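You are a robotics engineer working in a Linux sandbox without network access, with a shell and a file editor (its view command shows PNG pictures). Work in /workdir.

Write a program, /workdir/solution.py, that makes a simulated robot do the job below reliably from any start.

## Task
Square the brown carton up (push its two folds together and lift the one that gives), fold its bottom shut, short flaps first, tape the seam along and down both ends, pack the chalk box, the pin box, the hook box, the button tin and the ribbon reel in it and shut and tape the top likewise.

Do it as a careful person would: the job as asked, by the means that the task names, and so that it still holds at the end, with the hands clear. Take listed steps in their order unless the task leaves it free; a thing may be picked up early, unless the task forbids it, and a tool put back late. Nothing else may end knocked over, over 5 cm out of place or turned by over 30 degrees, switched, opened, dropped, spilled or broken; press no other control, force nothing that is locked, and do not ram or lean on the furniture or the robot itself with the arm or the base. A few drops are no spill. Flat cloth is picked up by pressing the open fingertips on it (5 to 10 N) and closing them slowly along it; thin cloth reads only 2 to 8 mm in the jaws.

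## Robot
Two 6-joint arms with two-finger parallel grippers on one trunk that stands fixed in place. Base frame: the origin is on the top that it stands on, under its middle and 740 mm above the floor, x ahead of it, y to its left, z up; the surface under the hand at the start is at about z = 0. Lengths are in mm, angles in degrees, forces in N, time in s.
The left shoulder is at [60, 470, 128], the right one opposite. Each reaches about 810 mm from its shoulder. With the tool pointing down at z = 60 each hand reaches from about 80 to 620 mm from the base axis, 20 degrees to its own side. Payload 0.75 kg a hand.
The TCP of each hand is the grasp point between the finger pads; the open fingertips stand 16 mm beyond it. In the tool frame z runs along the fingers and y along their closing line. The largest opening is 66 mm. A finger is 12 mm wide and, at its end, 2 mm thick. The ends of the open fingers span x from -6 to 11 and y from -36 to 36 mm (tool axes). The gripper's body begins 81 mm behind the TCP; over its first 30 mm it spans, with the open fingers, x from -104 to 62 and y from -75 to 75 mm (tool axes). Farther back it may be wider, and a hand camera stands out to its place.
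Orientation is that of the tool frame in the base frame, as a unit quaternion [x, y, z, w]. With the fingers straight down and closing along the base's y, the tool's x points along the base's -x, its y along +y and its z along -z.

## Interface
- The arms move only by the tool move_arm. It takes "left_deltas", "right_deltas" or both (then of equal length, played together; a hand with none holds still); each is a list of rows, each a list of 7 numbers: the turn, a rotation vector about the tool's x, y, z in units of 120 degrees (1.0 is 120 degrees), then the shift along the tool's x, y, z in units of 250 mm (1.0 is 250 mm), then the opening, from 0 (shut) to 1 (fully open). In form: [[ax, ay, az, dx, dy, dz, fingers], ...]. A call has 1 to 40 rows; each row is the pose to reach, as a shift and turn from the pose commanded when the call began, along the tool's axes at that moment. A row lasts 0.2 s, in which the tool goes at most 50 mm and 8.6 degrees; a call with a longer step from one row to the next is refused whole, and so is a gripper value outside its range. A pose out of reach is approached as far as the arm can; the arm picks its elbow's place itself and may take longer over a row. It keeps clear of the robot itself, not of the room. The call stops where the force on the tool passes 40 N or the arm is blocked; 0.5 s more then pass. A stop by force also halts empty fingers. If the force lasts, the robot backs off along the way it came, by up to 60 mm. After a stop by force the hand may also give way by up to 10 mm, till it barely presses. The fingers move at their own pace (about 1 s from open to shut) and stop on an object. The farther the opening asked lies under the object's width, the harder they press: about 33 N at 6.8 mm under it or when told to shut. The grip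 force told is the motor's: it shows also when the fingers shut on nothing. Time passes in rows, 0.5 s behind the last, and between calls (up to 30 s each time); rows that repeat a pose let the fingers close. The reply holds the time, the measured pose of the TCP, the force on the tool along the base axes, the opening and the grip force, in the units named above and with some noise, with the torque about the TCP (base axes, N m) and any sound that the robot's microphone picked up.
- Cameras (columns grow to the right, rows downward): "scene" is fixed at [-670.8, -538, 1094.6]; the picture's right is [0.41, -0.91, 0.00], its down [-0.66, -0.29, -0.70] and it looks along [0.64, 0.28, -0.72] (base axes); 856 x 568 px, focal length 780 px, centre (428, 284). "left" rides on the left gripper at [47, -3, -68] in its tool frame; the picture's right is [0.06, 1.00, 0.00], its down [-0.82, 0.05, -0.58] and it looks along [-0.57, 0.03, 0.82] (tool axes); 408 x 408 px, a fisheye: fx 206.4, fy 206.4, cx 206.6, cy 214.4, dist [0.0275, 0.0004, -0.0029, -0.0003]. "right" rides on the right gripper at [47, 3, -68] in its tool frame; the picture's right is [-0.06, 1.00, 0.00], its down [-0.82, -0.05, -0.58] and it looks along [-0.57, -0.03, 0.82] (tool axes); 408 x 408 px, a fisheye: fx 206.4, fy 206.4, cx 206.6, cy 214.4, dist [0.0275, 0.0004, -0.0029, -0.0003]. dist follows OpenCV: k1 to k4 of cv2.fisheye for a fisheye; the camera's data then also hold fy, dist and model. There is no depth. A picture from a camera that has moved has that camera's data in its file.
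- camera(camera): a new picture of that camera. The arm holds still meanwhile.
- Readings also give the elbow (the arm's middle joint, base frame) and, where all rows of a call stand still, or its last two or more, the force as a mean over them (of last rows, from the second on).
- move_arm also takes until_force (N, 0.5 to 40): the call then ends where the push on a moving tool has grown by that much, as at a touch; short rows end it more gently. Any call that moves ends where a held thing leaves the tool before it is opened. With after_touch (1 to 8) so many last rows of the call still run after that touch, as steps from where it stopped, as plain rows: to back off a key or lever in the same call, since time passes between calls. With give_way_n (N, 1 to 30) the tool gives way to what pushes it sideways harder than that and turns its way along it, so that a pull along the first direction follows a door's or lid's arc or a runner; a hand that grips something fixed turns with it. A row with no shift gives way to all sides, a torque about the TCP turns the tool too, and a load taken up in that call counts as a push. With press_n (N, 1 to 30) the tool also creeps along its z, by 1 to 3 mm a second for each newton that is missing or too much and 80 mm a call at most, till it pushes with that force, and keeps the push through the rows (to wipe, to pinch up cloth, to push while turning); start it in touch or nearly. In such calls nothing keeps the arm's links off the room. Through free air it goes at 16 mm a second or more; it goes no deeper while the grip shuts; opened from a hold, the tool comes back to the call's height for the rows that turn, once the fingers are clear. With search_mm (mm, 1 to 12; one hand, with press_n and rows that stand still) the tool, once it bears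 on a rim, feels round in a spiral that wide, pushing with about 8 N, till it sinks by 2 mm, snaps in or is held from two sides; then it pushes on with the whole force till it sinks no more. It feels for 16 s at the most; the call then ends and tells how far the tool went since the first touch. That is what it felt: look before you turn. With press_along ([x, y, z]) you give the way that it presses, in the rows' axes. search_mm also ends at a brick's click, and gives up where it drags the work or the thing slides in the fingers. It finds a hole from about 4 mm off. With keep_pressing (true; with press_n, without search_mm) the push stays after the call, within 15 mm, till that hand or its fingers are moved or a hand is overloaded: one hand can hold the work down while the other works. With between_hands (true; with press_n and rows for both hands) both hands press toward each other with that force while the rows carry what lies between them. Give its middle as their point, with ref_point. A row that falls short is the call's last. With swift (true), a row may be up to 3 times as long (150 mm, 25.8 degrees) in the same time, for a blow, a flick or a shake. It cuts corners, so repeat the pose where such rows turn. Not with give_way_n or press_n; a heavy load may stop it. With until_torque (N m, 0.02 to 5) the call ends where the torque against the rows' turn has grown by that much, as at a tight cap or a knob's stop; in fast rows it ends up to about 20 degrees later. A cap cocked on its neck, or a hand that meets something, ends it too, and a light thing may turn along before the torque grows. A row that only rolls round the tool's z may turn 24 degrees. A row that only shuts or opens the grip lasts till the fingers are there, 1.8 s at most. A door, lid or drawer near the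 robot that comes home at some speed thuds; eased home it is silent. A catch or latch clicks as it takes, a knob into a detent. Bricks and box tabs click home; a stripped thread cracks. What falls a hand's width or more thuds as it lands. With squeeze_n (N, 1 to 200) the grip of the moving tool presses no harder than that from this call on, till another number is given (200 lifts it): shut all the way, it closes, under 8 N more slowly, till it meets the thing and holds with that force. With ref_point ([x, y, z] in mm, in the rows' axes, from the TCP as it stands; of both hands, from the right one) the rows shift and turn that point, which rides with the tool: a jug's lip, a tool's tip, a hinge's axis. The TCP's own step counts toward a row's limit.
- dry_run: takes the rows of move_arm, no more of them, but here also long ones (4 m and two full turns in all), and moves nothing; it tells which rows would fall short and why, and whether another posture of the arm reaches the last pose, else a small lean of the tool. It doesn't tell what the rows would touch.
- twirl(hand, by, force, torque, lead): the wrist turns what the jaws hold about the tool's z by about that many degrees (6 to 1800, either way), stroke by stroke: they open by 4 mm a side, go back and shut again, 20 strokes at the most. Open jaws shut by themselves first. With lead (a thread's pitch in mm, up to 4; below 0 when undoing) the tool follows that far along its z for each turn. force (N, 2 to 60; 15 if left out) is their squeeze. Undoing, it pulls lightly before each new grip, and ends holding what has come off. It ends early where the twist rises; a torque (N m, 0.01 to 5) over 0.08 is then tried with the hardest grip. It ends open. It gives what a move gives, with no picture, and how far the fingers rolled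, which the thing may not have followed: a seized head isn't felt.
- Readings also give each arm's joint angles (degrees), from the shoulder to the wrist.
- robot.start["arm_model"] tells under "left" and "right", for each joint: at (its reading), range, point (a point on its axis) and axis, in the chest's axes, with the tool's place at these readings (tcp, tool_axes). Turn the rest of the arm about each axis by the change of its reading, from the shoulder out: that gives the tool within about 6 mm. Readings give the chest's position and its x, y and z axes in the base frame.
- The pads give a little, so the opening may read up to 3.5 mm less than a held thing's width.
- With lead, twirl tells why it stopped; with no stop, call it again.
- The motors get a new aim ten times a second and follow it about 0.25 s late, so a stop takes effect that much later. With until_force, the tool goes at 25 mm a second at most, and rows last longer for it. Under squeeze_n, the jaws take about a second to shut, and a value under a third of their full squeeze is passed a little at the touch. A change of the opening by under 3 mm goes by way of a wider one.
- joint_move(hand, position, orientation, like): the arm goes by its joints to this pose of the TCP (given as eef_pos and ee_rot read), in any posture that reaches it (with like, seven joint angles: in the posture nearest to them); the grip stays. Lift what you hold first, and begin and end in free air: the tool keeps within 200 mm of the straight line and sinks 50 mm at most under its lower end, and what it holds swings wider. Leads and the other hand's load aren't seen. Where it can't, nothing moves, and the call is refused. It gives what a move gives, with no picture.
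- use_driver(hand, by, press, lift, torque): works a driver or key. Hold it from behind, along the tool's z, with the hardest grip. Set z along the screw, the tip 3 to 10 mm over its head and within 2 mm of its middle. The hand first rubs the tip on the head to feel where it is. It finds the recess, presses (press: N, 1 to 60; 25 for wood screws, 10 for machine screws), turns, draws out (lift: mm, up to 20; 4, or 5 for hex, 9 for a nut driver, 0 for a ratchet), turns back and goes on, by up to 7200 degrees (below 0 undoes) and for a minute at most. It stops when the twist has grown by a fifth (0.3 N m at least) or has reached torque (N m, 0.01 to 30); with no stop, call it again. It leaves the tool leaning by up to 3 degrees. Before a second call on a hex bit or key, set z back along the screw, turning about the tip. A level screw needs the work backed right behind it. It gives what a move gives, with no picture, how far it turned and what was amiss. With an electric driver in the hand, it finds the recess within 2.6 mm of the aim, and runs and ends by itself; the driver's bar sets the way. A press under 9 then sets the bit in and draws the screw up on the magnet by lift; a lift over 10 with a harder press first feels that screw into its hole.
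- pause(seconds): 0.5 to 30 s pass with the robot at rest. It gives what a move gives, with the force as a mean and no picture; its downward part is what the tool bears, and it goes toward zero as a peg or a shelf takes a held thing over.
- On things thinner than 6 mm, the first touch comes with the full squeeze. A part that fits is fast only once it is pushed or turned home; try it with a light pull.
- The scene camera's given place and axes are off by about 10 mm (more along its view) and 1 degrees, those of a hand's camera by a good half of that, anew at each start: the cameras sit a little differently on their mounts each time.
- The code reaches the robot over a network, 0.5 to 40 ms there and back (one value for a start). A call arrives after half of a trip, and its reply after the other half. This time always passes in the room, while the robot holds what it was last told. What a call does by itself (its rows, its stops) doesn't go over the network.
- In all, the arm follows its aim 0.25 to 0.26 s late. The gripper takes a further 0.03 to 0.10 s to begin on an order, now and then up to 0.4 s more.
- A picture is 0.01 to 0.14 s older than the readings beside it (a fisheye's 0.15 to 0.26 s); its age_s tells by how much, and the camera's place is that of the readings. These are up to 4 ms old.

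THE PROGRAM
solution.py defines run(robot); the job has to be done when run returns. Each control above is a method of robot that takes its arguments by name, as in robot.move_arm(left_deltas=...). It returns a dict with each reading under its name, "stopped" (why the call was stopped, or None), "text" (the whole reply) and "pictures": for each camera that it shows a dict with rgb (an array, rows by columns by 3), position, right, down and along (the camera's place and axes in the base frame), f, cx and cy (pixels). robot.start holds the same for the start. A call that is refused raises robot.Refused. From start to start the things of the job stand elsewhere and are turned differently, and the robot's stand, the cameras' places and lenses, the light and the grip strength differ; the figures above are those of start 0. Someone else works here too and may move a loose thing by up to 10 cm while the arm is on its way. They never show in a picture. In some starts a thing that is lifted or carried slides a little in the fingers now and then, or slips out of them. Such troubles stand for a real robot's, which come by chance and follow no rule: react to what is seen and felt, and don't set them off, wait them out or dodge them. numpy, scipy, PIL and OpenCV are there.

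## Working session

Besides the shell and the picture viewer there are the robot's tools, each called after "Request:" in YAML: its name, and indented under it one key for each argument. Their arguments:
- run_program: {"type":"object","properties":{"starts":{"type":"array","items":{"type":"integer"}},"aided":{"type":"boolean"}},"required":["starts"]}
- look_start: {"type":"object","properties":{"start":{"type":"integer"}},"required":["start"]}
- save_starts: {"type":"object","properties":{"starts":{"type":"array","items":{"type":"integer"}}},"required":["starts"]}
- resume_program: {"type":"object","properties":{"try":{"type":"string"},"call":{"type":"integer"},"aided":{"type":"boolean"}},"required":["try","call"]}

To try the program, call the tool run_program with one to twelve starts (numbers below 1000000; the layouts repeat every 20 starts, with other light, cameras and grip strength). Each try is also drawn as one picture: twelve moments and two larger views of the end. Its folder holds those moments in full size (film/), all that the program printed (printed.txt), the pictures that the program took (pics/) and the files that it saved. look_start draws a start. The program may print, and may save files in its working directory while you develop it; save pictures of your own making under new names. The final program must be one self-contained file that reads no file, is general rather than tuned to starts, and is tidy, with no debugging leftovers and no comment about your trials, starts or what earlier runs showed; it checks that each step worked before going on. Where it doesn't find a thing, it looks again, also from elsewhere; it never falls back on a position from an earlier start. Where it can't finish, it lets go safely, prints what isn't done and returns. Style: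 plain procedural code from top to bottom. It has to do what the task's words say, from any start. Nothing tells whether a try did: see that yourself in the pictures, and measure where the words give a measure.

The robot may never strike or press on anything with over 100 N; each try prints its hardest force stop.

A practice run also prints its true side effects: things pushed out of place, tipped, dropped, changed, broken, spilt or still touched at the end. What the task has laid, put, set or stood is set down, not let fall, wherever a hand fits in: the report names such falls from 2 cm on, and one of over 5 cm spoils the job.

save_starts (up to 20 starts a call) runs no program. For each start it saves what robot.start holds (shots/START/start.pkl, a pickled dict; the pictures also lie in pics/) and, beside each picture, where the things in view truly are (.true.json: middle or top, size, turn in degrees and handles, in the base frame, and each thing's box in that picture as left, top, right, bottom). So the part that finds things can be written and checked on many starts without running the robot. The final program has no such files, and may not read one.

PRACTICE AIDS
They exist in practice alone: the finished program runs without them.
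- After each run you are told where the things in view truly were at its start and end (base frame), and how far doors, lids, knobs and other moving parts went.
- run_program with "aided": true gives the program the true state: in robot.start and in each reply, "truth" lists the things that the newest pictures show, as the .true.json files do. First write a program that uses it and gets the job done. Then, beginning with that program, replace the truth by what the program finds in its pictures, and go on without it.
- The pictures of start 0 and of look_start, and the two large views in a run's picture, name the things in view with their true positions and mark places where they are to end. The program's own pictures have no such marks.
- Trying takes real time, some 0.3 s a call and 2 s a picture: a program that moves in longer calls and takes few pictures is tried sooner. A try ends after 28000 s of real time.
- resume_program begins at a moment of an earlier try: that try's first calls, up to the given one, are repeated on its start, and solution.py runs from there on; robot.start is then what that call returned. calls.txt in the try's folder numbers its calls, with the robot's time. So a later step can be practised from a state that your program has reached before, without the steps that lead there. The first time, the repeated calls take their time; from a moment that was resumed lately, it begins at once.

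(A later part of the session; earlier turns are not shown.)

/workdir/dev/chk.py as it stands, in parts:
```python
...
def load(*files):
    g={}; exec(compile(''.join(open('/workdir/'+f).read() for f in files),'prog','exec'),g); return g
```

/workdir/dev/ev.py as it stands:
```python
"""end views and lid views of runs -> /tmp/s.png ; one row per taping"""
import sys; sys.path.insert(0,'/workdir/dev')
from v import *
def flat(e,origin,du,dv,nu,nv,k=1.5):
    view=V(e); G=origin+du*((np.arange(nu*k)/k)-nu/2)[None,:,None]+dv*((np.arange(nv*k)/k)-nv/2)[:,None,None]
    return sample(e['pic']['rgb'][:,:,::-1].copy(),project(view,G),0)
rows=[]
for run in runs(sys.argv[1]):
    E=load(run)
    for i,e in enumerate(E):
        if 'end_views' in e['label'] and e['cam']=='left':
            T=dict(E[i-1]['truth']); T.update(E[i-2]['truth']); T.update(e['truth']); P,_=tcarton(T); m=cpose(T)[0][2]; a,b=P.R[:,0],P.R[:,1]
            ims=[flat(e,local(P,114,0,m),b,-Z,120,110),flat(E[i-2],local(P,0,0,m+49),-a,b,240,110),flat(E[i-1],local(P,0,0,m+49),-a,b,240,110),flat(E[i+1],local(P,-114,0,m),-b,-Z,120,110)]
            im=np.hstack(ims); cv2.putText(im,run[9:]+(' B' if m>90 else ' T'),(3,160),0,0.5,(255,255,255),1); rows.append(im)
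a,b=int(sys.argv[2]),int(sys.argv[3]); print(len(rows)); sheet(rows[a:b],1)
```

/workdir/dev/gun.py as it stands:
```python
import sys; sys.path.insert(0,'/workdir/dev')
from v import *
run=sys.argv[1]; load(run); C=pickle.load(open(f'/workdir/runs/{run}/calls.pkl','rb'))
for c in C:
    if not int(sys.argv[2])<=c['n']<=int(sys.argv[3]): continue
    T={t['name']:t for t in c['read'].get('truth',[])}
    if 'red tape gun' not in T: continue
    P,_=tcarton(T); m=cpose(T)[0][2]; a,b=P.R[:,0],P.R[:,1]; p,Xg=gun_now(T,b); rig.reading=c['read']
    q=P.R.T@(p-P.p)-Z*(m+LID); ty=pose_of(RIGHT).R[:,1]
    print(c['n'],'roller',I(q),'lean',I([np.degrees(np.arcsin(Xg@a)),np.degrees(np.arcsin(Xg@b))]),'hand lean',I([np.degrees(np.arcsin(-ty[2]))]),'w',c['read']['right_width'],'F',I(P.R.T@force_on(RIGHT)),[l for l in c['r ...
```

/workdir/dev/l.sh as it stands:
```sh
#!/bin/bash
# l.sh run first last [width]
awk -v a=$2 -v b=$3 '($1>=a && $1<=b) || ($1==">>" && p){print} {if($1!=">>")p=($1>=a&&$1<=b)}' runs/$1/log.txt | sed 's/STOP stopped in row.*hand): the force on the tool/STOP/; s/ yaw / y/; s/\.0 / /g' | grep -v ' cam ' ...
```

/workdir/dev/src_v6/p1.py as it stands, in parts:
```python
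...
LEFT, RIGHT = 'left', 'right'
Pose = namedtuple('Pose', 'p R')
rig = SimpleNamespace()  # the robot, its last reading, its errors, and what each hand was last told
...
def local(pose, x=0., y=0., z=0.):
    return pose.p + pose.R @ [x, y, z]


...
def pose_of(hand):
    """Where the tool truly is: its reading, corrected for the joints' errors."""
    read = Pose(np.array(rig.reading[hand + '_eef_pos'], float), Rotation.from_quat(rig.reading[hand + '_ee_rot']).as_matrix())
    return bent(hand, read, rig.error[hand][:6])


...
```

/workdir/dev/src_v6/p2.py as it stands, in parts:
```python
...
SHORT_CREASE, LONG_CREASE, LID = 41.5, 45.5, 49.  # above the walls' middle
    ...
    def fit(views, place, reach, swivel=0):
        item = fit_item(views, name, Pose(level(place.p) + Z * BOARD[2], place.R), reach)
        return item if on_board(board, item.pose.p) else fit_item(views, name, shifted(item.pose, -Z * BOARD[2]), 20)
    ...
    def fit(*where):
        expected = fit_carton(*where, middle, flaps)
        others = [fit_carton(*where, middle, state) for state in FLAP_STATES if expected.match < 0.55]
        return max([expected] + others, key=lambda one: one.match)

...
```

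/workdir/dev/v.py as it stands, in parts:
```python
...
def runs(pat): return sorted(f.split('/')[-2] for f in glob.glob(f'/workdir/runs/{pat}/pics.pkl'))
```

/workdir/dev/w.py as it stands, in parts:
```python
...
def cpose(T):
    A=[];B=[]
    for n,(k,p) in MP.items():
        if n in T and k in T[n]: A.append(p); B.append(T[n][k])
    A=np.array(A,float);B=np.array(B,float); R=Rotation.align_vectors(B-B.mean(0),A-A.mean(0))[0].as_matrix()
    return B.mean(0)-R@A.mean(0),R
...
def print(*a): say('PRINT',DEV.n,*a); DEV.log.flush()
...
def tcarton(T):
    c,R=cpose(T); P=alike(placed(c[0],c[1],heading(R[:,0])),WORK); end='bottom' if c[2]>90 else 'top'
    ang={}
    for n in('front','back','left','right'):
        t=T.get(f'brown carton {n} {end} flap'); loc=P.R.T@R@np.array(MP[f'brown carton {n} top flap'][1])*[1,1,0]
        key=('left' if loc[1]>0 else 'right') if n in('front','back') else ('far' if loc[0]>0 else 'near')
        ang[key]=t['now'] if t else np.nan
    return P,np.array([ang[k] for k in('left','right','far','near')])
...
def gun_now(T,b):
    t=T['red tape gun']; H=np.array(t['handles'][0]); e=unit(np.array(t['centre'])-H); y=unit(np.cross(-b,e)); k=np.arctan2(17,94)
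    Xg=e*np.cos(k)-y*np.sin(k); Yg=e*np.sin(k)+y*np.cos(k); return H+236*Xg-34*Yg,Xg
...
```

```bash
cd /workdir
export OMP_NUM_THREADS=1; grep -n 'tape_seam' runs/067_start110/log.txt | grep '>>' | cut -c1-80; python3 dev/gun.py 067_start110 267 330; dev/l.sh 067_start110 267 330 150
```

```text
358:>> 268-310 tape_seam t550 in 199,-24,161 yaw -165.0 bB=90 fB=90 lB=92 rB=95
802:>> 626-668 tape_seam t1227 c 197,-20,47 yaw 14 v 0,0,100 bT=90 fT=90 lT=92 l
268 roller 145.7  -8.6 -50.9 lean  15.1  -1.6 hand lean  14.7 w 22.1 F  -5.1  -3.1  -6.6 []
270 roller 129.2  -1.0 -48.5 lean  10.5  -1.1 hand lean  10.8 w 22.1 F  -4.2  -2.3  -5.9 []
271 roller 125.7  -4.4 -46.7 lean   9.2  -0.8 hand lean   7.9 w 22.1 F  -1.4  -2.3  -7.1 []
272 roller 124.9  -3.3 -53.6 lean   9.7  -0.8 hand lean   7.1 w 22.0 F  10.5   2.9  -2.1 ['heard: rip']
273 roller 125.0   0.7 -46.2 lean  11.9  -0.8 hand lean   8.5 w 22.3 F   6.9   0.5  -5.1 []
274 roller 124.4   4.8 -29.9 lean  15.2  -1.0 hand lean  11.8 w 22.3 F   9.5   3.6  -2.6 ['heard: rip']
275 roller 126.9   6.9 -13.3 lean  24.4  -0.7 hand lean  20.3 w 22.3 F   9.8   3.9  -2.2 ['heard: rip']
276 roller 122.5  14.3   2.5 lean  31.4  -0.3 hand lean  27.4 w 22.3 F   5.1   3.8  -0.1 []
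277 roller 117.8   9.6   7.7 lean  30.8  -0.8 hand lean  27.0 w 22.3 F   3.2  -0.3  -4.0 []
278 roller  86.5  13.1   9.9 lean  21.7   0.6 hand lean  21.1 w 21.8 F  -1.9  -3.1  -4.7 []
279 roller  87.2  14.8   8.8 lean  17.9   2.1 hand lean  17.0 w 21.8 F  -2.7  -2.2   4.7 []
280 roller  88.1  14.3   8.8 lean  15.9   3.1 hand lean  14.9 w 21.8 F   1.2   0.2  13.4 []
281 roller  75.7   7.8   9.0 lean  17.9   3.2 hand lean  14.8 w 22.0 F   3.9   2.2  20.0 ['heard: rip']
282 roller  56.8   2.7   8.8 lean  23.4   2.0 hand lean  16.2 w 23.4 F   3.8   2.5  16.9 ['heard: rip']
283 roller  56.2   4.1   8.6 lean  23.3   1.5 hand lean  15.8 w 23.5 F   1.8   1.6  19.4 []
284 roller  57.5   4.2   8.0 lean  23.6   1.5 hand lean  15.8 w 23.5 F   2.9   1.4  18.7 []
285 roller  58.8   5.5   8.9 lean  24.0  -0.0 hand lean  15.6 w 23.7 F   2.7   1.0  16.4 []
287 roller  19.6   5.8   9.3 lean  36.4  -1.2 hand lean  26.5 w 24.4 F   3.5   1.3  12.5 ['heard: rip, rip']
288 roller -34.2   2.0  10.6 lean  51.1  -4.0 hand lean  40.1 w 24.6 F   0.9   2.7   5.1 ['heard: rip, rip, rip']
289 roller -73.5  -1.6   9.5 lean  61.0  -4.4 hand lean  51.1 w 24.6 F   1.3   0.6   1.7 ['heard: rip']
290 roller -91.5  -1.1  10.6 lean  65.8  -4.7 hand lean  57.7 w 23.8 F   0.8   0.7  -0.1 []
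291 roller -106.0  -0.8   9.8 lean  66.6  -4.2 hand lean  59.0 w 23.5 F   2.1  -2.1  -0.9 ['heard: rip']
292 roller -142.7  -2.2 -16.3 lean  56.4  -4.6 hand lean  57.5 w 21.9 F   1.6  -1.8  -4.9 []
293 roller -143.4   0.8 -35.1 lean  55.8  -4.6 hand lean  56.7 w 21.9 F  -0.7   0.1  -2.0 []
295 roller -125.5  21.2 -28.3 lean  56.7  -1.6 hand lean  57.3 w 21.9 F  -2.7   2.6  -4.2 []
296 roller -126.2  25.6 -26.0 lean  54.3   0.4 hand lean  55.9 w 22.0 F  -5.0   3.3  -4.6 []
297 roller -124.8  24.6 -24.6 lean  51.7   1.3 hand lean  54.6 w 21.9 F  -6.1   1.6  -3.2 []
298 roller -125.6  23.3 -25.7 lean  48.7   1.7 hand lean  53.6 w 22.5 F  -6.9   4.0  -4.2 []
299 roller -123.8  17.4 -36.0 lean  48.7   1.1 hand lean  54.2 w 22.4 F  -8.3   3.5  -2.5 []
300 roller -124.7  16.2 -42.4 lean  48.1   1.1 hand lean  54.2 w 22.5 F  -8.1   0.7  -2.2 []
301 roller -124.2  16.3 -47.1 lean  48.2   1.7 hand lean  54.1 w 22.5 F  -7.5   0.3  -1.9 ['heard: snap, rip']
302 roller -123.8  13.2 -53.2 lean  47.8   1.3 hand lean  54.0 w 23.3 F  -5.9  -0.1  -2.5 []
303 roller -123.8  13.2 -61.2 lean  47.8   1.3 hand lean  54.1 w 23.3 F  -7.0  -0.6  -2.2 []
304 roller -124.6  12.1 -69.8 lean  43.7   0.6 hand lean  50.4 w 23.2 F  -5.2   0.9  -6.0 []
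305 roller -125.2  14.2 -66.9 lean  40.6   0.5 hand lean  47.1 w 23.2 F  -6.4  -0.4  -6.2 ['heard: snap']
306 roller -153.9  -6.5 -60.2 lean  43.5  -0.6 hand lean  49.7 w 23.0 F   0.4  -0.5  -7.2 []
307 roller -157.1 -73.2  33.6 lean  43.8  -0.7 hand lean  50.2 w 23.0 F   0.4   0.6  -5.3 []
308 roller -157.6 -83.2  32.6 lean  43.8  -0.8 hand lean  50.2 w 23.0 F  -1.0   0.1  -5.3 []
309 roller -10.4 -216.1 126.1 lean  24.3   4.8 hand lean  28.1 w 22.3 F   0.2   1.5  -5.4 []
311 roller -122.5 -539.5 -67.1 lean  42.1  33.5 hand lean  -5.4 w 21.6 F   0.4  -0.5  -2.8 []
312 roller -114.8 -583.4 -69.6 lean  60.2  16.9 hand lean   0.4 w 21.6 F   0.1   0.1  -2.3 []
313 roller -117.4 -584.5 -185.9 lean  59.8  17.1 hand lean   0.2 w 21.6 F  -0.6  -0.4  -2.9 []
314 roller -113.4 -586.3 -184.1 lean  61.0  16.7 hand lean   0.2 w 21.6 F  -0.1  -1.3  -3.1 []
315 roller -92.9 -589.5 -217.1 lean  70.7  16.1 hand lean  -0.4 w 21.6 F  -3.0  -1.5   5.4 []
316 roller -92.1 -590.5 -217.1 lean  71.2  15.6 hand lean   0.0 w 21.6 F   2.3  -0.4   2.4 []
317 roller -92.1 -590.5 -217.1 lean  71.2  15.6 hand lean   0.3 w 53.8 F   0.1   0.1   0.4 []
318 roller -92.1 -590.5 -217.1 lean  71.2  15.6 hand lean   1.1 w 53.8 F   0.0   0.1  -1.2 []
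>>   267 grip m0.72 val 3,2 roller 137,33,121 err 1,2,2 roller err 0,1,2
268 tape_seam t479 r 328,13,305 e 127,272,-190 F -4,-4,-7 w22 | in 198,-22,161 y-166 bB=89 fB=90 lB=91 rB=91  
>>   269 grip m0.68 val 3,2 roller 137,33,121 err 2,2,0 roller err 1,1,1
270 tape_seam t481 r 326,19,308 e -2,2,-19 F -4,-3,-6 w22 | in 198,-22,161 y-166 bB=89 fB=90 lB=91 rB=91  
271 tape_seam t482 r 328,14,310 e 2,-5,-19 F -1,-3,-7 w22 | in 198,-22,161 y-166 bB=89 fB=90 lB=91 rB=91  
272 tape_seam t484 r 325,15,303 e 9,-3,-28 F 9,6,-2 w22 | c 200,-21,121 y15 v 0,0,-100 bB=89 fB=90 lB=91 lW=92 rB=91  heard: rip
273 tape_seam t485 r 317,18,311 e 17,-1,-25 F 6,2,-5 w22 | in 198,-22,161 y-166 bB=89 fB=90 lB=91 rB=91  
274 tape_seam t486 r 305,19,327 e 12,-1,-22 F 8,6,-3 w22 | in 198,-22,161 y-166 bB=89 fB=90 lB=91 rB=91  heard: rip
275 tape_seam t488 r 278,14,338 e -4,-6,-22 F 8,6,-2 w22 | in 198,-22,161 y-166 bB=89 fB=90 lB=91 rB=91  heard: rip
276 tape_seam t490 r 251,12,347 e -7,-1,-23 F 4,5,0 w22 | in 198,-22,161 y-166 bB=89 fB=90 lB=91 rB=91  
277 tape_seam t491 r 249,9,353 e 9,1,-22 F 3,1,-4 w22 | in 198,-22,161 y-166 bB=89 fB=90 lB=91 rB=91  
278 tape_seam t492 r 246,7,364 e 8,2,-21 F -1,-4,-5 w22 | in 198,-22,161 y-166 bB=89 fB=90 lB=91 rB=91  
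279 tape_seam t494 r 259,7,366 e 12,1,-16 F -2,-3,5 w22 | in 198,-22,161 y-166 bB=90 fB=90 lB=91 rB=92  
280 tape_seam t495 r 268,6,366 e 7,-1,-3 F 1,0,13 w22 | in 198,-22,161 y-166 bB=90 fB=91 lB=92 rB=96  
281 tape_seam t497 r 252,-5,364 e -18,-11,11 F 3,3,20 w22 | in 198,-22,161 y-166 bB=90 fB=91 lB=94 rB=96  heard: rip
282 tape_seam t499 r 218,-17,360 e -30,-12,14 F 3,3,17 w23 | in 198,-22,161 y-166 bB=90 fB=91 lB=94 rB=96  heard: rip
283 tape_seam t504 l 173,46,200 e 46,83,31 F 1,1,1 w30 | c 201,-25,121 y15 v 0,0,-100 bB=90 fB=91 lB=94 lW=92 rB=96  
284 tape_seam t504 l 173,45,197 e 0,-1,-3 F 0,0,2 w30 | c 201,-25,121 y15 v 0,0,-100 bB=90 fB=91 lB=94 lW=92 rB=96  
285 tape_seam t506 l 175,38,186 e 3,-6,-13 F 0,3,20 w30 | c 202,-31,121 y15 v 0,0,-100 bB=90 fB=91 fT=-8 lB=94 lW=92 rB=97  
>>   286 grip m0.48 val 0,-1 roller 144,7,118 err 3,4,-1 roller err 2,3,-1
287 tape_seam t511 r 142,-36,346 e -72,-20,2 F 3,2,12 w24 | in 201,-32,160 y-166 bB=90 fB=91 fT=-8 lB=93 rB=97  heard: rip, rip
288 tape_seam t515 r 51,-55,319 e -84,-18,-19 F 0,3,5 w25 | in 201,-32,160 y-166 bB=90 fB=91 fT=-8 lB=93 rB=97  heard: rip, rip, rip
289 tape_seam t518 r -9,-74,295 e -57,-14,-28 F 1,1,2 w25 | in 201,-32,160 y-166 bB=90 fB=91 fT=-8 lB=93 rB=97  heard: rip
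290 tape_seam t520 r -36,-80,282 e -28,-6,-19 F 1,1,0 w24 | in 201,-32,160 y-166 bB=90 fB=91 fT=-8 lB=93 rB=97  
291 tape_seam t522 r -51,-85,280 e -15,-5,-11 F 3,-2,-1 w24 | in 201,-32,160 y-166 bB=90 fB=91 fT=-8 lB=93 rB=97  heard: rip
292 tape_seam t523 r -68,-88,280 e -14,-4,-15 F 2,-1,-5 w22 | in 201,-32,160 y-166 bB=90 fB=91 fT=-8 lB=93 rB=97  
293 tape_seam t524 r -68,-85,262 e 2,1,-35 F -1,0,-2 w22 | in 201,-32,160 y-166 bB=90 fB=90 fT=-8 lB=92 rB=97  
>>   294 grip m0.60 val -1,3 roller 146,36,109 err 0,1,-2 roller err 0,-1,-2
295 tape_seam t527 r -56,-70,268 e 10,14,-7 F -3,2,-4 w22 | in 201,-32,160 y-166 bB=90 bT=10 fB=90 fT=-8 lB=92 rB=96  
296 tape_seam t529 r -50,-71,276 e 2,1,-14 F -6,2,-5 w22 | in 201,-32,160 y-166 bB=90 bT=10 fB=90 fT=-8 lB=92 rB=96  
297 tape_seam t530 r -43,-72,283 e -5,0,-14 F -6,0,-3 w22 | in 201,-32,160 y-166 bB=90 bT=10 fB=90 fT=-8 lB=92 rB=96  
298 tape_seam t531 r -36,-73,288 e -10,-1,-15 F -8,2,-4 w22 | in 201,-32,160 y-166 bB=90 bT=10 fB=90 fT=-9 lB=92 rB=96  
299 tape_seam t532 r -33,-77,279 e -18,-4,-29 F -9,1,-2 w22 | in 201,-32,160 y-166 bB=90 bT=10 fB=90 fT=-9 lB=92 rB=96  
300 tape_seam t533 r -32,-78,273 e -18,-2,-26 F -8,-1,-2 w22 | in 201,-32,160 y-166 bB=90 bT=10 fB=90 fT=-9 lB=92 rB=96  
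301 tape_seam t535 r -31,-79,268 e -17,-2,-23 F -7,-2,-2 w22 | in 201,-32,160 y-166 bB=90 bT=10 fB=90 fT=-9 lB=92 rB=96  heard: snap, rip
302 tape_seam t536 r -30,-80,263 e -16,-3,-20 F -6,-2,-2 w23 | in 201,-32,160 y-166 bB=90 bT=10 fB=90 fT=-9 lB=92 rB=96  
303 tape_seam t537 r -29,-81,255 e -16,-3,-20 F -7,-2,-2 w23 | in 201,-32,160 y-165 bB=90 bT=10 fB=90 fT=-9 lB=92 rB=96  
304 tape_seam t538 r -20,-78,254 e -6,0,-13 F -5,0,-6 w23 | in 201,-32,160 y-165 bB=90 bT=10 fB=90 fT=-9 lB=92 rB=95  
305 tape_seam t540 r -13,-73,262 e -8,3,-17 F -6,-2,-6 w23 | in 201,-32,160 y-165 bB=90 bT=10 fB=90 fT=-9 lB=92 rB=95  heard: snap
306 tape_seam t541 r -44,-99,264 e -48,-28,-24 F 0,0,-7 w23 | in 201,-32,160 y-165 bB=90 bT=10 fB=90 fT=-9 lB=92 rB=95  
307 tape_seam t544 r -32,-164,358 e 14,-65,69 F 0,1,-5 w23 | in 201,-32,160 y-165 bB=90 bT=10 fB=90 fT=-9 lB=92 rB=95  
308 tape_seam t545 l 251,86,252 e 79,42,91 F -1,1,-1 w30 | in 199,-24,161 y-165 bB=90 fB=90 lB=92 rB=95  
309 tape_seam t550 r 207,-256,480 e 235,-89,101 F 0,2,-5 w22 | in 199,-24,161 y-165 bB=90 fB=90 lB=92 rB=95  
>> 268-310 tape_seam t550 in 199,-24,161 y-165 bB=90 fB=90 lB=92 rB=95
311 put_back t558 r 159,-707,228 e -44,-448,-267 F 0,0,-3 w22 | in 199,-24,161 y-165 bB=90 fB=90 lB=92 rB=95  
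312 put_back t559 r 121,-714,210 e -42,-7,-22 F 0,0,-2 w22 | in 199,-24,161 y-165 bB=90 fB=90 lB=92 rB=95  
313 put_back t561 r 121,-715,95 e -2,0,-122 F 0,-1,-3 w22 | in 199,-24,161 y-165 bB=90 fB=90 lB=92 rB=95  
314 put_back t562 r 122,-715,94 e 1,0,-1 F 0,-1,-3 w22 | in 199,-24,161 y-165 bB=90 fB=90 lB=92 rB=95  
315 put_back t564 r 124,-717,26 e 1,-1,-70 F -2,-2,5 w22 | in 199,-24,161 y-165 bB=90 fB=90 lB=92 rB=95  
316 put_back t565 r 124,-716,26 e 0,0,0 F 2,0,2 w22 | in 199,-24,161 y-165 bB=90 fB=90 lB=92 rB=95  
317 put_back t568 r 123,-715,25 e 1,1,-2 F 0,0,0 w54 | in 199,-24,161 y-165 bB=90 fB=90 lB=92 rB=95  
318 put_back t569 r 125,-711,136 e 2,4,109 F 0,0,-1 w54 | in 199,-24,161 y-165 bB=90 fB=90 lB=92 rB=95  
319 see_carton t578 l 207,122,391 e -45,38,129 F 1,0,0 w66 | r 203,-163,394 e 80,553,248 F 1,2,2 w66 | in 199,-24,161 y-165 bB=90 fB=90 lB=92 rB=95  
>>   321 see carton err 4,0,0 m0.67 pics 2 val -1,85,86,92,92 true 2 90 90 92 95
>>   flaps 85,86,92,92
322 end_views t583 l 316,159,294 e 111,33,-107 F -1,3,-2 w66 | r 71,-210,297 e -131,-47,-104 F -1,3,2 w66 | c 201,-23,122 y15 v 0,0,-100 bB=90 fB=90 l
323 end_views t585 l 357,120,207 e 40,-39,-94 F 1,0,1 w66 | r 13,-167,209 e -59,49,-92 F 0,0,2 w66 | c 201,-23,122 y15 v 0,0,-100 bB=90 fB=90 lB=92 lW
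326 end_views t586 l 319,158,285 e -39,39,74 F 0,-1,-1 w66 | r 72,-212,292 e 61,-47,81 F -1,0,-1 w66 | c 201,-23,122 y15 v 0,0,-100 bB=90 fB=90 lB=92 
327 turn_over t592 l 180,90,192 e -137,-69,-109 F 1,-2,-1 w0 | r 234,-137,196 e 162,79,-105 F 0,1,1 w66 | c 201,-23,122 y15 v 0,0,-100 bB=90 fB=90 lB=
328 turn_over t593 l 177,87,103 e -2,-4,-95 F 0,1,1 w0 | r 234,-132,104 e -1,4,-95 F 0,-2,1 w66 | c 201,-23,122 y15 v 0,0,-100 bB=90 fB=90 lB=92 lW=92
329 turn_over t594 l 181,83,109 e 4,-4,5 F -1,1,0 w0 | r 234,-131,104 e 0,1,0 F -1,0,-1 w66 | c 201,-23,122 y15 v 0,0,-100 bB=90 fB=90 lB=92 lW=92 rB=
330 turn_over t596 l 188,66,111 e 6,-18,2 F -7,27,12 w0 | r 230,-117,106 e -3,13,-2 F -3,-27,10 w66 | c 203,-23,121 y16 v 0,0,-100 bB=90 fB=90 lB=92 l
```

```bash
cd /workdir && export OMP_NUM_THREADS=1; grep -n '>> !\|PRINT\|CRASH' runs/067_start103/log.txt | cut -c1-220; grep -h 'grip m' runs/067_*/log.txt | awk '{m=substr($4,2); split($NF,e,","); d=sqrt(e[1]^2+e[2]^2+e[3]^2); b=int(m*20); n[b]++; s[b]+=d; if(d>x[b])x[b]=d} END{for(b in n) printf "%.2f n%d mean %.1f max %.1f\n", b/20,n[b],s[b]/n[b],x[b]}' | sort; ls runs/067_start103; cat runs/067_start103/printed.txt | tail -5
```

```text
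382:>> !329 tape_seam stopped in row 19 (right hand): the held thing left the tool; the commanded pose is now the measured one heard: thud
383:>> PRINT 329 Setback: stopped in row 19 (right hand): the held thing left the tool; the commanded pose is now the measured one.
433:>> PRINT 370 Setback: the tape gun is not to be seen.
447:>> PRINT 383 Setback: the tape gun is not to be seen.
461:>> PRINT 396 Setback: the tape gun is not to be seen.
512:>> PRINT 438 Setback: the tape gun is not to be seen.
526:>> PRINT 451 Setback: the tape gun is not to be seen.
540:>> PRINT 464 Stopped: the tape gun is not to be seen. Not done: shutting and taping its bottom, packing it, shutting and taping its top, sliding the board back to its place.
0.10 n1 mean 172.3 max 172.3
0.15 n1 mean 121.1 max 121.1
0.45 n2 mean 3.4 max 3.7
0.50 n1 mean 5.1 max 5.1
0.55 n2 mean 4.3 max 4.6
0.60 n5 mean 3.4 max 5.7
0.65 n15 mean 3.5 max 6.2
0.70 n21 mean 3.9 max 7.3
0.75 n20 mean 5.2 max 9.7
0.80 n22 mean 8.0 max 11.8
0.85 n2 mean 9.1 max 9.7
calls.pkl
calls.txt
film
film.png
fits.pkl
log.txt
pics
pics.pkl
printed.txt
rig.pkl
solution.py
```

```bash
cd /workdir && export OMP_NUM_THREADS=1; python3 dev/gun.py 067_start103 318 331; python3 - <<'E'
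import pickle,glob
for d in sorted(glob.glob('/workdir/runs/06[5-7]*/calls.pkl')):
    C=pickle.load(open(d,'rb'))
    for i,c in enumerate(C):
        s=c['read'].get('stopped')
        if s and 'left the tool' in s:
            h='right' if 'right hand' in s else 'left'
            j=max(k for k in range(i) if h not in C[k]['taken'])
            print(d.split('/')[3],c['n'],c['label'],s[:20],'t',c['read']['time_s'],'since grasp',round(c['read']['time_s']-C[j+1]['read']['time_s'],1),c['read'][h+'_eef_pos'],[l for l in c['read']['text'].split('\n') if 'heard' in l], [ (k['read'][h+'_width']) for k in C[i-3:i+1]])
E
```

```text
318 roller -124.5  24.2 -27.0 lean  54.2   0.5 hand lean  56.6 w 22.0 F  -6.2   2.7  -3.1 []
319 roller -124.5  22.2 -27.1 lean  50.7   0.9 hand lean  55.1 w 21.7 F  -6.5   2.9  -3.7 []
320 roller -123.6  20.0 -28.4 lean  48.1   1.1 hand lean  54.6 w 23.5 F  -8.1   3.2  -4.4 []
321 roller -124.4  14.8 -39.8 lean  47.2   0.6 hand lean  54.7 w 23.6 F  -9.1   2.9  -2.2 []
322 roller -124.2  11.7 -48.0 lean  47.2   0.6 hand lean  54.7 w 23.6 F  -8.3   1.7  -3.7 ['heard: rip']
323 roller -123.7   8.2 -52.3 lean  47.1   0.0 hand lean  54.7 w 23.5 F  -7.7   1.1  -2.0 []
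324 roller -125.5   9.6 -58.4 lean  46.7   0.6 hand lean  54.6 w 23.5 F  -8.2  -0.6  -1.7 []
325 roller -125.0   6.0 -63.8 lean  43.3  -0.8 hand lean  51.0 w 23.5 F  -5.8   0.7  -7.2 ['heard: snap']
326 roller -142.9  -9.6 -42.1 lean  50.1   0.1 hand lean  55.3 w 22.5 F   1.9  -1.4  -5.3 []
327 roller -143.9 -75.4  46.2 lean  51.0  -0.0 hand lean  55.3 w 22.5 F  -0.1   0.2  -5.8 []
328 roller -145.1 -82.8  46.4 lean  51.0   0.2 hand lean  55.2 w 22.4 F  -0.1   0.9  -6.3 []
066_start119 266 tape_seam stopped in row 1 (ri t 475.0 since grasp 3.2 [141.1, -719.9, 293.2] [] [21.8, 22.1, 0.1, 0.1]
067_start103 329 tape_seam stopped in row 19 (r t 582.2 since grasp 85.6 [208.5, -253.5, 462.8] ['heard: thud'] [22.5, 22.5, 22.4, 0.0]
067_start105 295 take_gun/see_grip stopped in row 1 (ri t 604.1 since grasp 1.7 [118.2, -679.2, 167.1] [] [58.4, 21.9, 0.0, 0.0]
067_start108 263 take_gun/see_grip stopped in row 1 (ri t 466.6 since grasp 1.9 [116.0, -655.7, 181.9] [] [57.8, 21.5, 0.0, 0.0]
```

```bash
cd /workdir && export OMP_NUM_THREADS=1; python3 dev/gun2.py '067_start1[01][017]' far | cut -c1-900
```

```text
101@321:127,-48 b-3/-9 k-1R|127,-52 b-1/-8 k-1|126,-49 b2/-7 k-1|125,-31 b11/2 k-1R|126,-13 b13/2 k-2R|116,5 b24/12 k2|112,7 b22/8 k3|89,10 b20/7 k2|89,9 b18/8 k-0|89,10 b18/10 k-2|87,10 b19/8 k-2|59,9 b22/7 k-2|56,9 b20/9 k-2|56,9 b20/9 k-2|57,9 b22/11 k-2|-0,9 b15/9 k-1SR|-41,10 b15/9 k1RRR|-70,10 b12/7 k2R|-88,11 b14/8 k2R|-102,10 b11/5 k3R|
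101@735:129,-49 b4/-2 k1|126,-47 b-3/-10 k2|125,-49 b-2/-10 k1R|128,-45 b-2/-8 k2|125,-27 b7/-3 k1R|127,-11 b10/0 k1R|120,4 b17/7 k3|114,9 b16/6 k3|86,9 b16/6 k2|87,9 b16/10 k0R|89,9 b15/13 k-1|81,9 b13/9 k-2|66,9 b9/3 k-1R|65,9 b10/4 k-1|65,9 b10/4 k-1|65,9 b8/6 k-1|0,9 b14/9 k-2RR|-42,10 b12/7 k1RR|-70,10 b7/3 k2RR|-89,9 b7/4 k2R|-111,8 b8/2 k2|
107@242:126,-50 b-6/-13 k-0|126,-57 b-5/-14 k0R|126,-51 b-1/-12 k0|125,-33 b3/-6 k-1R|125,-18 b4/-6 k-1R|122,0 b13/2 k3|119,6 b11/-1 k3|89,10 b12/4 k2|90,9 b15/6 k-0R|90,9 b13/7 k-2|83,9 b10/6 k-2R|63,8 b4/0 k-2R|63,9 b9/7 k-2|63,9 b9/7 k-2|65,9 b10/12 k-2|26,10 b7/6 k4RR|-30,9 b9/9 k5RR|-67,10 b4/7 k3R|-88,10 b2/7 k3|-104,9 b1/6 k4|
107@590:131,-52 b-0/-5 k-0|126,-49 b-5/-11 k1|127,-56 b-3/-11 k0RSR|126,-48 b-2/-9 k0SR|126,-31 b3/-6 k-0R|127,-17 b5/-3 k-0R|120,3 b14/5 k3|117,5 b9/-0 k3|90,10 b13/6 k2|88,9 b16/9 k1R|90,8 b13/12 k-1|82,9 b12/9 k-2|68,9 b9/3 k-1R|66,8 b8/4 k-1|66,8 b8/4 k-1|67,9 b7/3 k-1|5,8 b10/6 k-1RR|-39,10 b8/2 k1RRR|-66,11 b3/-0 k2|-87,11 b1/-3 k2|-102,10 b-3/-5 k3|
110@268:129,-48 b-1/-2 k-0|126,-47 b-4/-9 k0|125,-54 b-3/-8 k1R|125,-46 b1/-6 k0|124,-30 b5/-1 k0R|127,-13 b7/0 k-0R|123,3 b14/8 k3|118,8 b10/4 k3|86,10 b13/9 k2|87,9 b15/10 k0|88,9 b14/12 k-1|76,9 b8/8 k-2R|57,9 b3/3 k-1R|56,9 b4/6 k-2|58,8 b4/6 k-2|59,9 b6/12 k-2|20,9 b6/5 k3RR|-34,11 b2/6 k4RRR|-74,10 b-2/4 k3R|-92,11 b-1/4 k3|-106,10 b-1/2 k4R|
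110@626:130,-48 b-1/-2 k0|126,-46 b-5/-8 k1|126,-51 b-5/-9 k1RSR|127,-47 b-3/-8 k1SR|127,-27 b3/-1 k1|125,-12 b4/2 k0R|119,4 b14/8 k3|105,9 b11/7 k3|86,9 b11/7 k2|86,9 b14/11 k1R|88,9 b13/15 k-1|74,9 b9/10 k-1R|57,9 b6/7 k-1|59,9 b4/8 k-1R|57,8 b4/8 k-1|57,8 b4/8 k-1|4,8 b8/7 k-1R|-45,9 b9/6 k1RRR|-74,10 b4/0 k2RR|-92,9 b0/-1 k2R|
117@289:125,-47 b-6/-3 k0R|126,-51 b-4/-2 k1|126,-48 b-1/-0 k1|125,-31 b5/6 k1R|126,-14 b8/9 k0|120,3 b14/15 k3|118,7 b9/10 k3|85,11 b9/13 k2|88,9 b7/12 k1R|88,9 b5/15 k-1|83,9 b6/12 k-2|59,9 b2/8 k-1R|58,9 b3/11 k-1|58,9 b3/11 k-1|59,8 b4/13 k-1|-4,8 b17/16 k-1RR|-45,9 b16/15 k0RR|-72,10 b12/12 k1R|-90,11 b12/11 k1R|-105,12 b11/9 k2R|
117@666:129,-47 b-3/-1 k1|125,-44 b-8/-7 k1R|126,-46 b-5/-5 k1|125,-44 b-4/-5 k1|126,-24 b2/2 k1R|128,-9 b3/3 k1R|116,7 b10/11 k2|102,10 b8/9 k2|84,11 b7/8 k1|82,9 b7/11 k0R|84,9 b9/16 k-2|80,9 b6/12 k-2|57,9 b4/7 k-2R|56,9 b4/6 k-2|56,9 b4/6 k-2|57,9 b2/10 k-2R|-2,8 b13/15 k-1RR|-44,10 b14/12 k1RR|-72,9 b8/8 k1R|-90,9 b8/7 k2RR|-106,10 b6/6 k2|
```

```bash
cd /workdir && export OMP_NUM_THREADS=1; cat > dev/gun3.py <<'E'
"""per taping: true-minus-estimated lateral place of the roller, split in roller error and carton error, at far wall / far lid / near lid / near wall"""
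import sys,re; sys.path.insert(0,'/workdir/dev')
from v import *
rows=[]
for run in runs(sys.argv[1]):
    load(run); C=pickle.load(open(f'/workdir/runs/{run}/calls.pkl','rb')); log=open(f'/workdir/runs/{run}/log.txt').read()
    F=pickle.load(open(f'/workdir/runs/{run}/fits.pkl','rb')); PI=pickle.load(open(f'/workdir/runs/{run}/pics.pkl','rb'))
    boxes=[(PI[f['n1']-1]['n'],Pose(*f['fit'][0])) for f in F if f['name']=='carton' and 'fit' in f]
    grips=[(int(m[0]),np.array([float(x) for x in m[2].split(',')])) for m in re.findall(r'>> +(\d+) grip m(\S+) val \S+ roller (\S+)',log) if float(m[1])>0.4]
    last=0; cur=None
    for c in C:
        T={t['name']:t for t in c['read'].get('truth',[])}
        if 'tape_seam' not in c['label'] or 'red tape gun' not in T or 'take_gun' in c['label']: continue
        try: P,_=tcarton(T); m=cpose(T)[0][2]
        except Exception: continue
        if c['n']>last+30: cur=dict(name=f"{run[9:]}{'B' if m>90 else 'T'}",z=[[],[],[],[]]); rows.append(cur)
        last=c['n']
        a,b=P.R[:,0],P.R[:,1]; p,Xg=gun_now(T,b); rig.reading=c['read']; q=P.R.T@(p-P.p)-Z*(m+LID)
        if abs(q[1])>40 or q[2]>14: continue
        g=[g for g in grips if g[0]<=c['n']][-1]; B=[x for n,x in boxes if n<=c['n']][-1]; r=local(pose_of(RIGHT),*g[1])
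        k=0 if 110<q[0]<132 else 1 if 45<q[0]<=110 else 2 if -110<q[0]<=45 else 3 if -131<q[0]<-118 else None
        if k is not None: cur['z'][k].append([(p-r)@b,(r-P.p)@b-(r-B.p)@B.R[:,1]])
A=[]
for r in rows:
    v=np.array([np.mean(z,axis=0) if z else [np.nan]*2 for z in r['z']]); A.append(v)
    print(r['name'],' | '.join(f'{x:4.0f}{y:4.0f} ={x+y:4.0f}' for x,y in v))
A=np.array(A); print('mean',np.nanmean(A,0).round(1).tolist()); print('sd',np.nanstd(A,0).round(1).tolist(),'total sd',np.nanstd(A.sum(2),0).round(1))
E
python3 dev/gun3.py '067_*'
```

```text
101B   10   2 =  11 |   11   4 =  15 |    6  10 =  16 |    5  12 =  16
101T    8   2 =  11 |    5   2 =   7 |    4   6 =  10 |   -0   8 =   7
103B   -2   6 =   4 |  -10   8 =  -1 |  -16  16 =  -0 |   -5  16 =  11
104B    5   5 =  10 |    1   6 =   7 |    1  11 =  12 |   -1  11 =  10
104T    6   3 =   8 |    1   3 =   4 |    2   9 =  11 |    1  10 =  12
105B    4   5 =   9 |   -2   6 =   5 |   -3  12 =   8 |   -4  13 =   9
106B    1   8 =   9 |   -5   8 =   3 |    0  11 =  11 |   -2  11 =   9
107B    9  -2 =   7 |    4   2 =   6 |   -2  13 =  11 |    2  14 =  15
107T    8   0 =   8 |    5   1 =   5 |    4   2 =   5 |   -3   2 =  -1
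108B    2   3 =   5 |   -4   4 =   0 |   -0   4 =   3 |    2   2 =   4
108T    1   4 =   5 |   -1   3 =   2 |   -2   1 =  -1 |   -3  -1 =  -4
110B    5   2 =   7 |    0   4 =   4 |   -3  13 =   9 |    1  14 =  15
110T    4   3 =   7 |   -0   3 =   3 |    2   3 =   5 |   -3   2 =  -1
115B    7  -4 =   3 |    3  -3 =  -0 |    9  -2 =   7 |    3  -1 =   2
115T    7   1 =   8 |    3   1 =   5 |    4   9 =  13 |   -3  13 =  10
117B   -2   7 =   5 |   -7   8 =   1 |    1  12 =  13 |   -4  13 =   9
117T   -1   5 =   5 |   -4   5 =   1 |    0  10 =  10 |   -4  12 =   7
119B    6   0 =   6 |    3   2 =   5 |    2  12 =  14 |    2  13 =  15
mean [[4.3, 2.8], [0.2, 3.7], [0.4, 8.4], [-0.9, 9.0]]
sd [[3.6, 3.0], [4.8, 2.8], [5.0, 4.9], [2.8, 5.5]] total sd [2.3 3.6 4.6 5.9]
```

```bash
cd /workdir && export OMP_NUM_THREADS=1; for r in runs/067_start1*; do echo $r; grep -E '^[0-9]+ turn_over' $r/log.txt | sed -n '4,6p' | sed 's/turn_over//; s/e [-0-9,]* //g; s/ w[0-9]* |//g' | cut -c1-110; done 2>&1 | head -60; cat dev/c1.py | head -60
```

```text
runs/067_start101
388  t705 l 188,66,109 F -6,19,7 r 236,-112,104 F -4,-18,6 c 200,-19,121 yaw 17 v 0,0,-100 bB=90 fB=90 lB=91 l
389  t713 l 173,64,106 F 0,10,1 r 220,-111,102 F 3,-10,1 c 183,-20,69 yaw 15 v 14,-3,99 bB=90 fB=90 lB=91 lW=9
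390  t715 l 175,66,78 F -3,19,8 r 221,-109,77 F 1,-14,9 c 187,-19,47 yaw 14 v 0,0,100 bB=90 fB=90 lB=91 lW=92 
runs/067_start103
runs/067_start104
352  t646 l 187,67,108 F -5,20,8 r 233,-114,104 F -4,-21,8 c 208,-20,121 yaw 16 v 0,0,-100 bB=90 fB=91 lB=94 l
353  t655 l 167,64,128 F -1,0,-1 r 220,-114,129 F -1,-1,0 bB=90 fB=91 lB=94 rB=94 STOP stopped in row 39 (righ
runs/067_start105
380  t800 l 185,67,108 F -5,16,9 r 234,-110,105 F -3,-16,5 c 207,-18,121 yaw 17 v 0,0,-100 bB=90 fB=91 lB=96 l
381  t808 l 169,62,125 F 0,0,-2 r 218,-113,129 F -2,0,-1 bB=90 fB=91 lB=95 rB=95 STOP stopped in row 39 (right
runs/067_start106
416  t740 l 188,68,108 F -7,20,9 r 232,-111,106 F -3,-20,6 c 210,-19,121 yaw 15 v 0,0,-100 bB=90 fB=90 lB=93 l
417  t749 l 172,64,106 F -2,9,2 r 221,-111,104 F 3,-10,1 c 199,-23,81 yaw 13 v 29,8,95 bB=90 fB=90 lB=92 lW=90
418  t750 l 171,63,76 F -2,8,2 r 222,-111,75 F 4,-9,0 c 203,-22,53 yaw 13 v 4,3,100 bB=90 fB=90 lB=92 lW=90 rB
runs/067_start107
310  t577 l 189,70,108 F -6,22,10 r 234,-112,105 F -3,-23,7 c 207,-16,121 yaw 17 v 0,0,-100 bB=90 fB=90 lB=92 
311  t585 l 168,62,132 F 1,0,-3 r 224,-115,136 F -1,-1,-2 bB=90 fB=90 lB=92 rB=94 STOP stopped in row 39 (left
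runs/067_start108
350  t635 l 189,68,109 F -7,25,12 r 231,-115,103 F -5,-27,10 c 202,-23,121 yaw 15 v 0,0,-100 bB=90 fB=90 lB=92
351  t644 l 173,67,105 F -2,12,1 r 221,-112,104 F 2,-12,1 c 189,-24,74 yaw 13 v 16,4,99 bB=90 fB=90 lB=91 lW=9
352  t645 l 173,66,78 F -3,17,8 r 223,-113,73 F 0,-16,4 c 192,-24,47 yaw 14 v 0,0,100 bB=90 fB=90 lB=91 lW=91 
runs/067_start110
330  t596 l 188,66,111 F -7,27,12 r 230,-117,106 F -3,-27,10 c 203,-23,121 yaw 16 v 0,0,-100 bB=90 fB=90 lB=92
331  t605 l 175,66,106 F -2,15,3 r 223,-112,103 F 2,-16,1 c 194,-22,78 yaw 14 v 30,7,95 bB=90 fB=90 lB=91 lW=9
332  t606 l 174,64,77 F -3,13,3 r 223,-113,73 F 4,-14,1 c 197,-23,52 yaw 14 v 3,2,100 bB=90 fB=90 lB=91 lW=92 
runs/067_start112
runs/067_start115
323  t594 l 188,73,109 F -6,26,10 r 231,-111,106 F -7,-29,11 c 206,-15,121 yaw 17 v 0,0,-100 bB=90 fB=90 lB=92
324  t603 l 170,67,110 F -1,12,3 r 223,-111,105 F 2,-13,0 c 194,-20,92 yaw 15 v 44,12,89 bB=90 fB=90 lB=90 lW=
325  t605 l 169,67,77 F -2,11,2 r 222,-110,74 F 3,-10,1 c 194,-20,65 yaw 13 v 12,8,99 bB=90 fB=90 lB=90 lW=92 
runs/067_start117
357  t648 l 190,66,109 F -5,21,8 r 234,-114,105 F -4,-19,6 c 208,-21,121 yaw 16 v 0,0,-100 bB=90 fB=90 lB=92 l
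358  t657 l 175,65,106 F -1,11,1 r 218,-111,104 F 1,-11,0 c 188,-24,76 yaw 15 v 28,7,96 bB=90 fB=90 lB=91 lW=9
359  t659 l 176,65,77 F -2,11,3 r 220,-112,73 F 3,-10,0 c 194,-23,49 yaw 14 v -1,3,100 bB=90 fB=90 lB=91 lW=91
runs/067_start119
349  t636 l 190,68,108 F -7,26,13 r 232,-115,103 F -4,-27,12 c 205,-20,121 yaw 16 v 0,0,-100 bB=90 fB=91 lB=93
350  t644 l 171,66,107 F -2,10,2 r 222,-112,101 F 4,-12,0 c 197,-19,75 yaw 15 v 19,2,98 bB=90 fB=90 lB=92 lW=9
351  t646 l 171,64,76 F -2,11,4 r 222,-113,71 F 3,-12,1 c 200,-21,47 yaw 14 v 0,0,100 bB=90 fB=90 lB=92 lW=91 
import sys; sys.path.insert(0,'/workdir/dev')
import chk,numpy as np,inspect
from lay import truth,R2
def setup(s,DROOP=38,**over):
    g=chk.load('src/p1.py','src/p2.py','src/p3.py'); g.update(over); f=chk.Fake(); f.force={'left':[0,0,14],'right':[0,0,12]}; g['connect'](f); Pose=g['Pose']; placed=g['placed']; Z=g['Z']
    f.dry_run=lambda **k:{'text':''}
    T=truth(s); W=type('W',(),{})()
    if 'trimmings board' in T: b=T['trimmings board']; W.board=placed(*b['centre'][:2],b['yaw'])
    else:
        yaw=T['chalk box']['yaw']; P=np.array([T[n]['centre'][:2] for n in g['ITEMS']])@R2(yaw); W.board=placed(*(R2(yaw)@((P.max(0)+P.min(0))/2)),yaw)
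    W.rel={n:Pose(W.board.R.T@(np.array(T[n]['centre'][:2]+[12])-W.board.p),W.board.R.T@g['turn'](Z,T[n]['yaw'])) for n in g['ITEMS']}
    t=T['brown carton inside']; W.sleeve=placed(*(np.array(t['top'][:2])+R2(t['yaw'])@[0,40]),t['yaw']); W.angle=2
    t=T.get('red tape gun',dict(handles=[[60,-680]],yaw=0)); W.gun=placed(*t['handles'][0][:2],t['yaw'])
    Fit=g['Fit']; g['look']=lambda h:None; g['arm_errors']=lambda v:(g['rig'].error,np.ones(2000,bool))
    g['fit_board']=lambda *a:Fit(W.board,[],1)
    g['fit_item']=lambda v,n,near,reach:Fit(Pose(W.board.p+W.board.R@W.rel[n].p,W.board.R@W.rel[n].R),[],1) if reach>20 else Fit(near,[],1)
    g['fit_sleeve']=lambda v,near,r,s,angles:Fit(near,[89],1) if angles[0]>50 else Fit(W.sleeve,[2],1)
    g['fit_carton']=lambda v,near,r,s,m,fl,*a:Fit(near,np.r_[0,fl],1); g['fit_gun']=lambda *a:Fit(W.gun,[],1); g['flap_angle']=lambda v,fit,m,k:fit.values[k+1]
    def wrap(name,after=None,before=None):
        fn=g[name]
        def w(*a,**k):
            old=f.label; f.label=name+(':'+a[0] if name in('pick','place') else '')+('^' if getattr(W,'top',0) and 'p' != name[0] else '')
            if before: before(*a)
            r=fn(*a,**k); f.label=old
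            if after: after(*a)
            return r
        g[name]=w
    def dragged(hand,spot,side,way,*_):
        if hand=='left': W.board=way[-1]; W.slides=getattr(W,'slides',0)+1
        elif spot[2]>30: W.gun=way[-1]
        else: W.sleeve=way[-1]
    wrap('slide',dragged); wrap('drag',lambda w,f_:setattr(W,'sleeve',g['SQUARING']) if len(w)==2 else 0); wrap('pick',lambda n,*a:W.rel.pop(n))
    k=np.radians(DROOP); ah=np.array([np.cos(k),0,np.sin(k)]); Rg=np.column_stack([ah,[0,-1,0],np.cross(ah,[0,-1,0])])
    g['fit_grip']=lambda *a:Fit(Pose(Rg@[-50,0,-29],Rg),[],1)
    def th(hand,*a):
        g['set_jaws'](hand,0); g['rig'].taken[hand]=g['rig'].aim[hand]; f.g[hand]=22
        if hand=='right': f.extra.update(right=(chk.GUN-[50,0,0])@Rg.T)
    g['take_hold']=th; wrap('take_gun'); wrap('put_back',lambda *a:f.extra.clear())
    li=g['lies_in']; g['sample']=lambda *a:np.ones(99); g['painted']=g['project']=lambda *a:0; wrap('lies_in'); wrap('end_views')
    wrap('turn_over',lambda *a:setattr(W,'top',1))
    def sq(u,st,force):
        g['move'](right=g['shifted'](g['rig'].aim['right'],-u*32)); return True
    g['lift_fold']=lambda f:g['nudge']('right',Z*40) or True
    g['press_down']=lambda h,f:g['nudge'](h,-Z*5)
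    g['squeeze_folds']=sq; f.snap=True
    for n in 'calibrate see_goods see_sleeve see_carton see_gun open_sleeve overbend push_past_pole stand_on_top fold_short_flaps spread_long_flaps bring_to_work fold_long_flaps hold_long_flaps tape_seam slide_carton place'.split(): wrap(n)
    return g,f,W
if __name__=='__main__':
    g,f,W=setup(*map(int,sys.argv[1:]))
    try: g['run'](f)
    finally: chk.report(f,True); print(f.calls,f.rep()['time_s'],W.slides)
```

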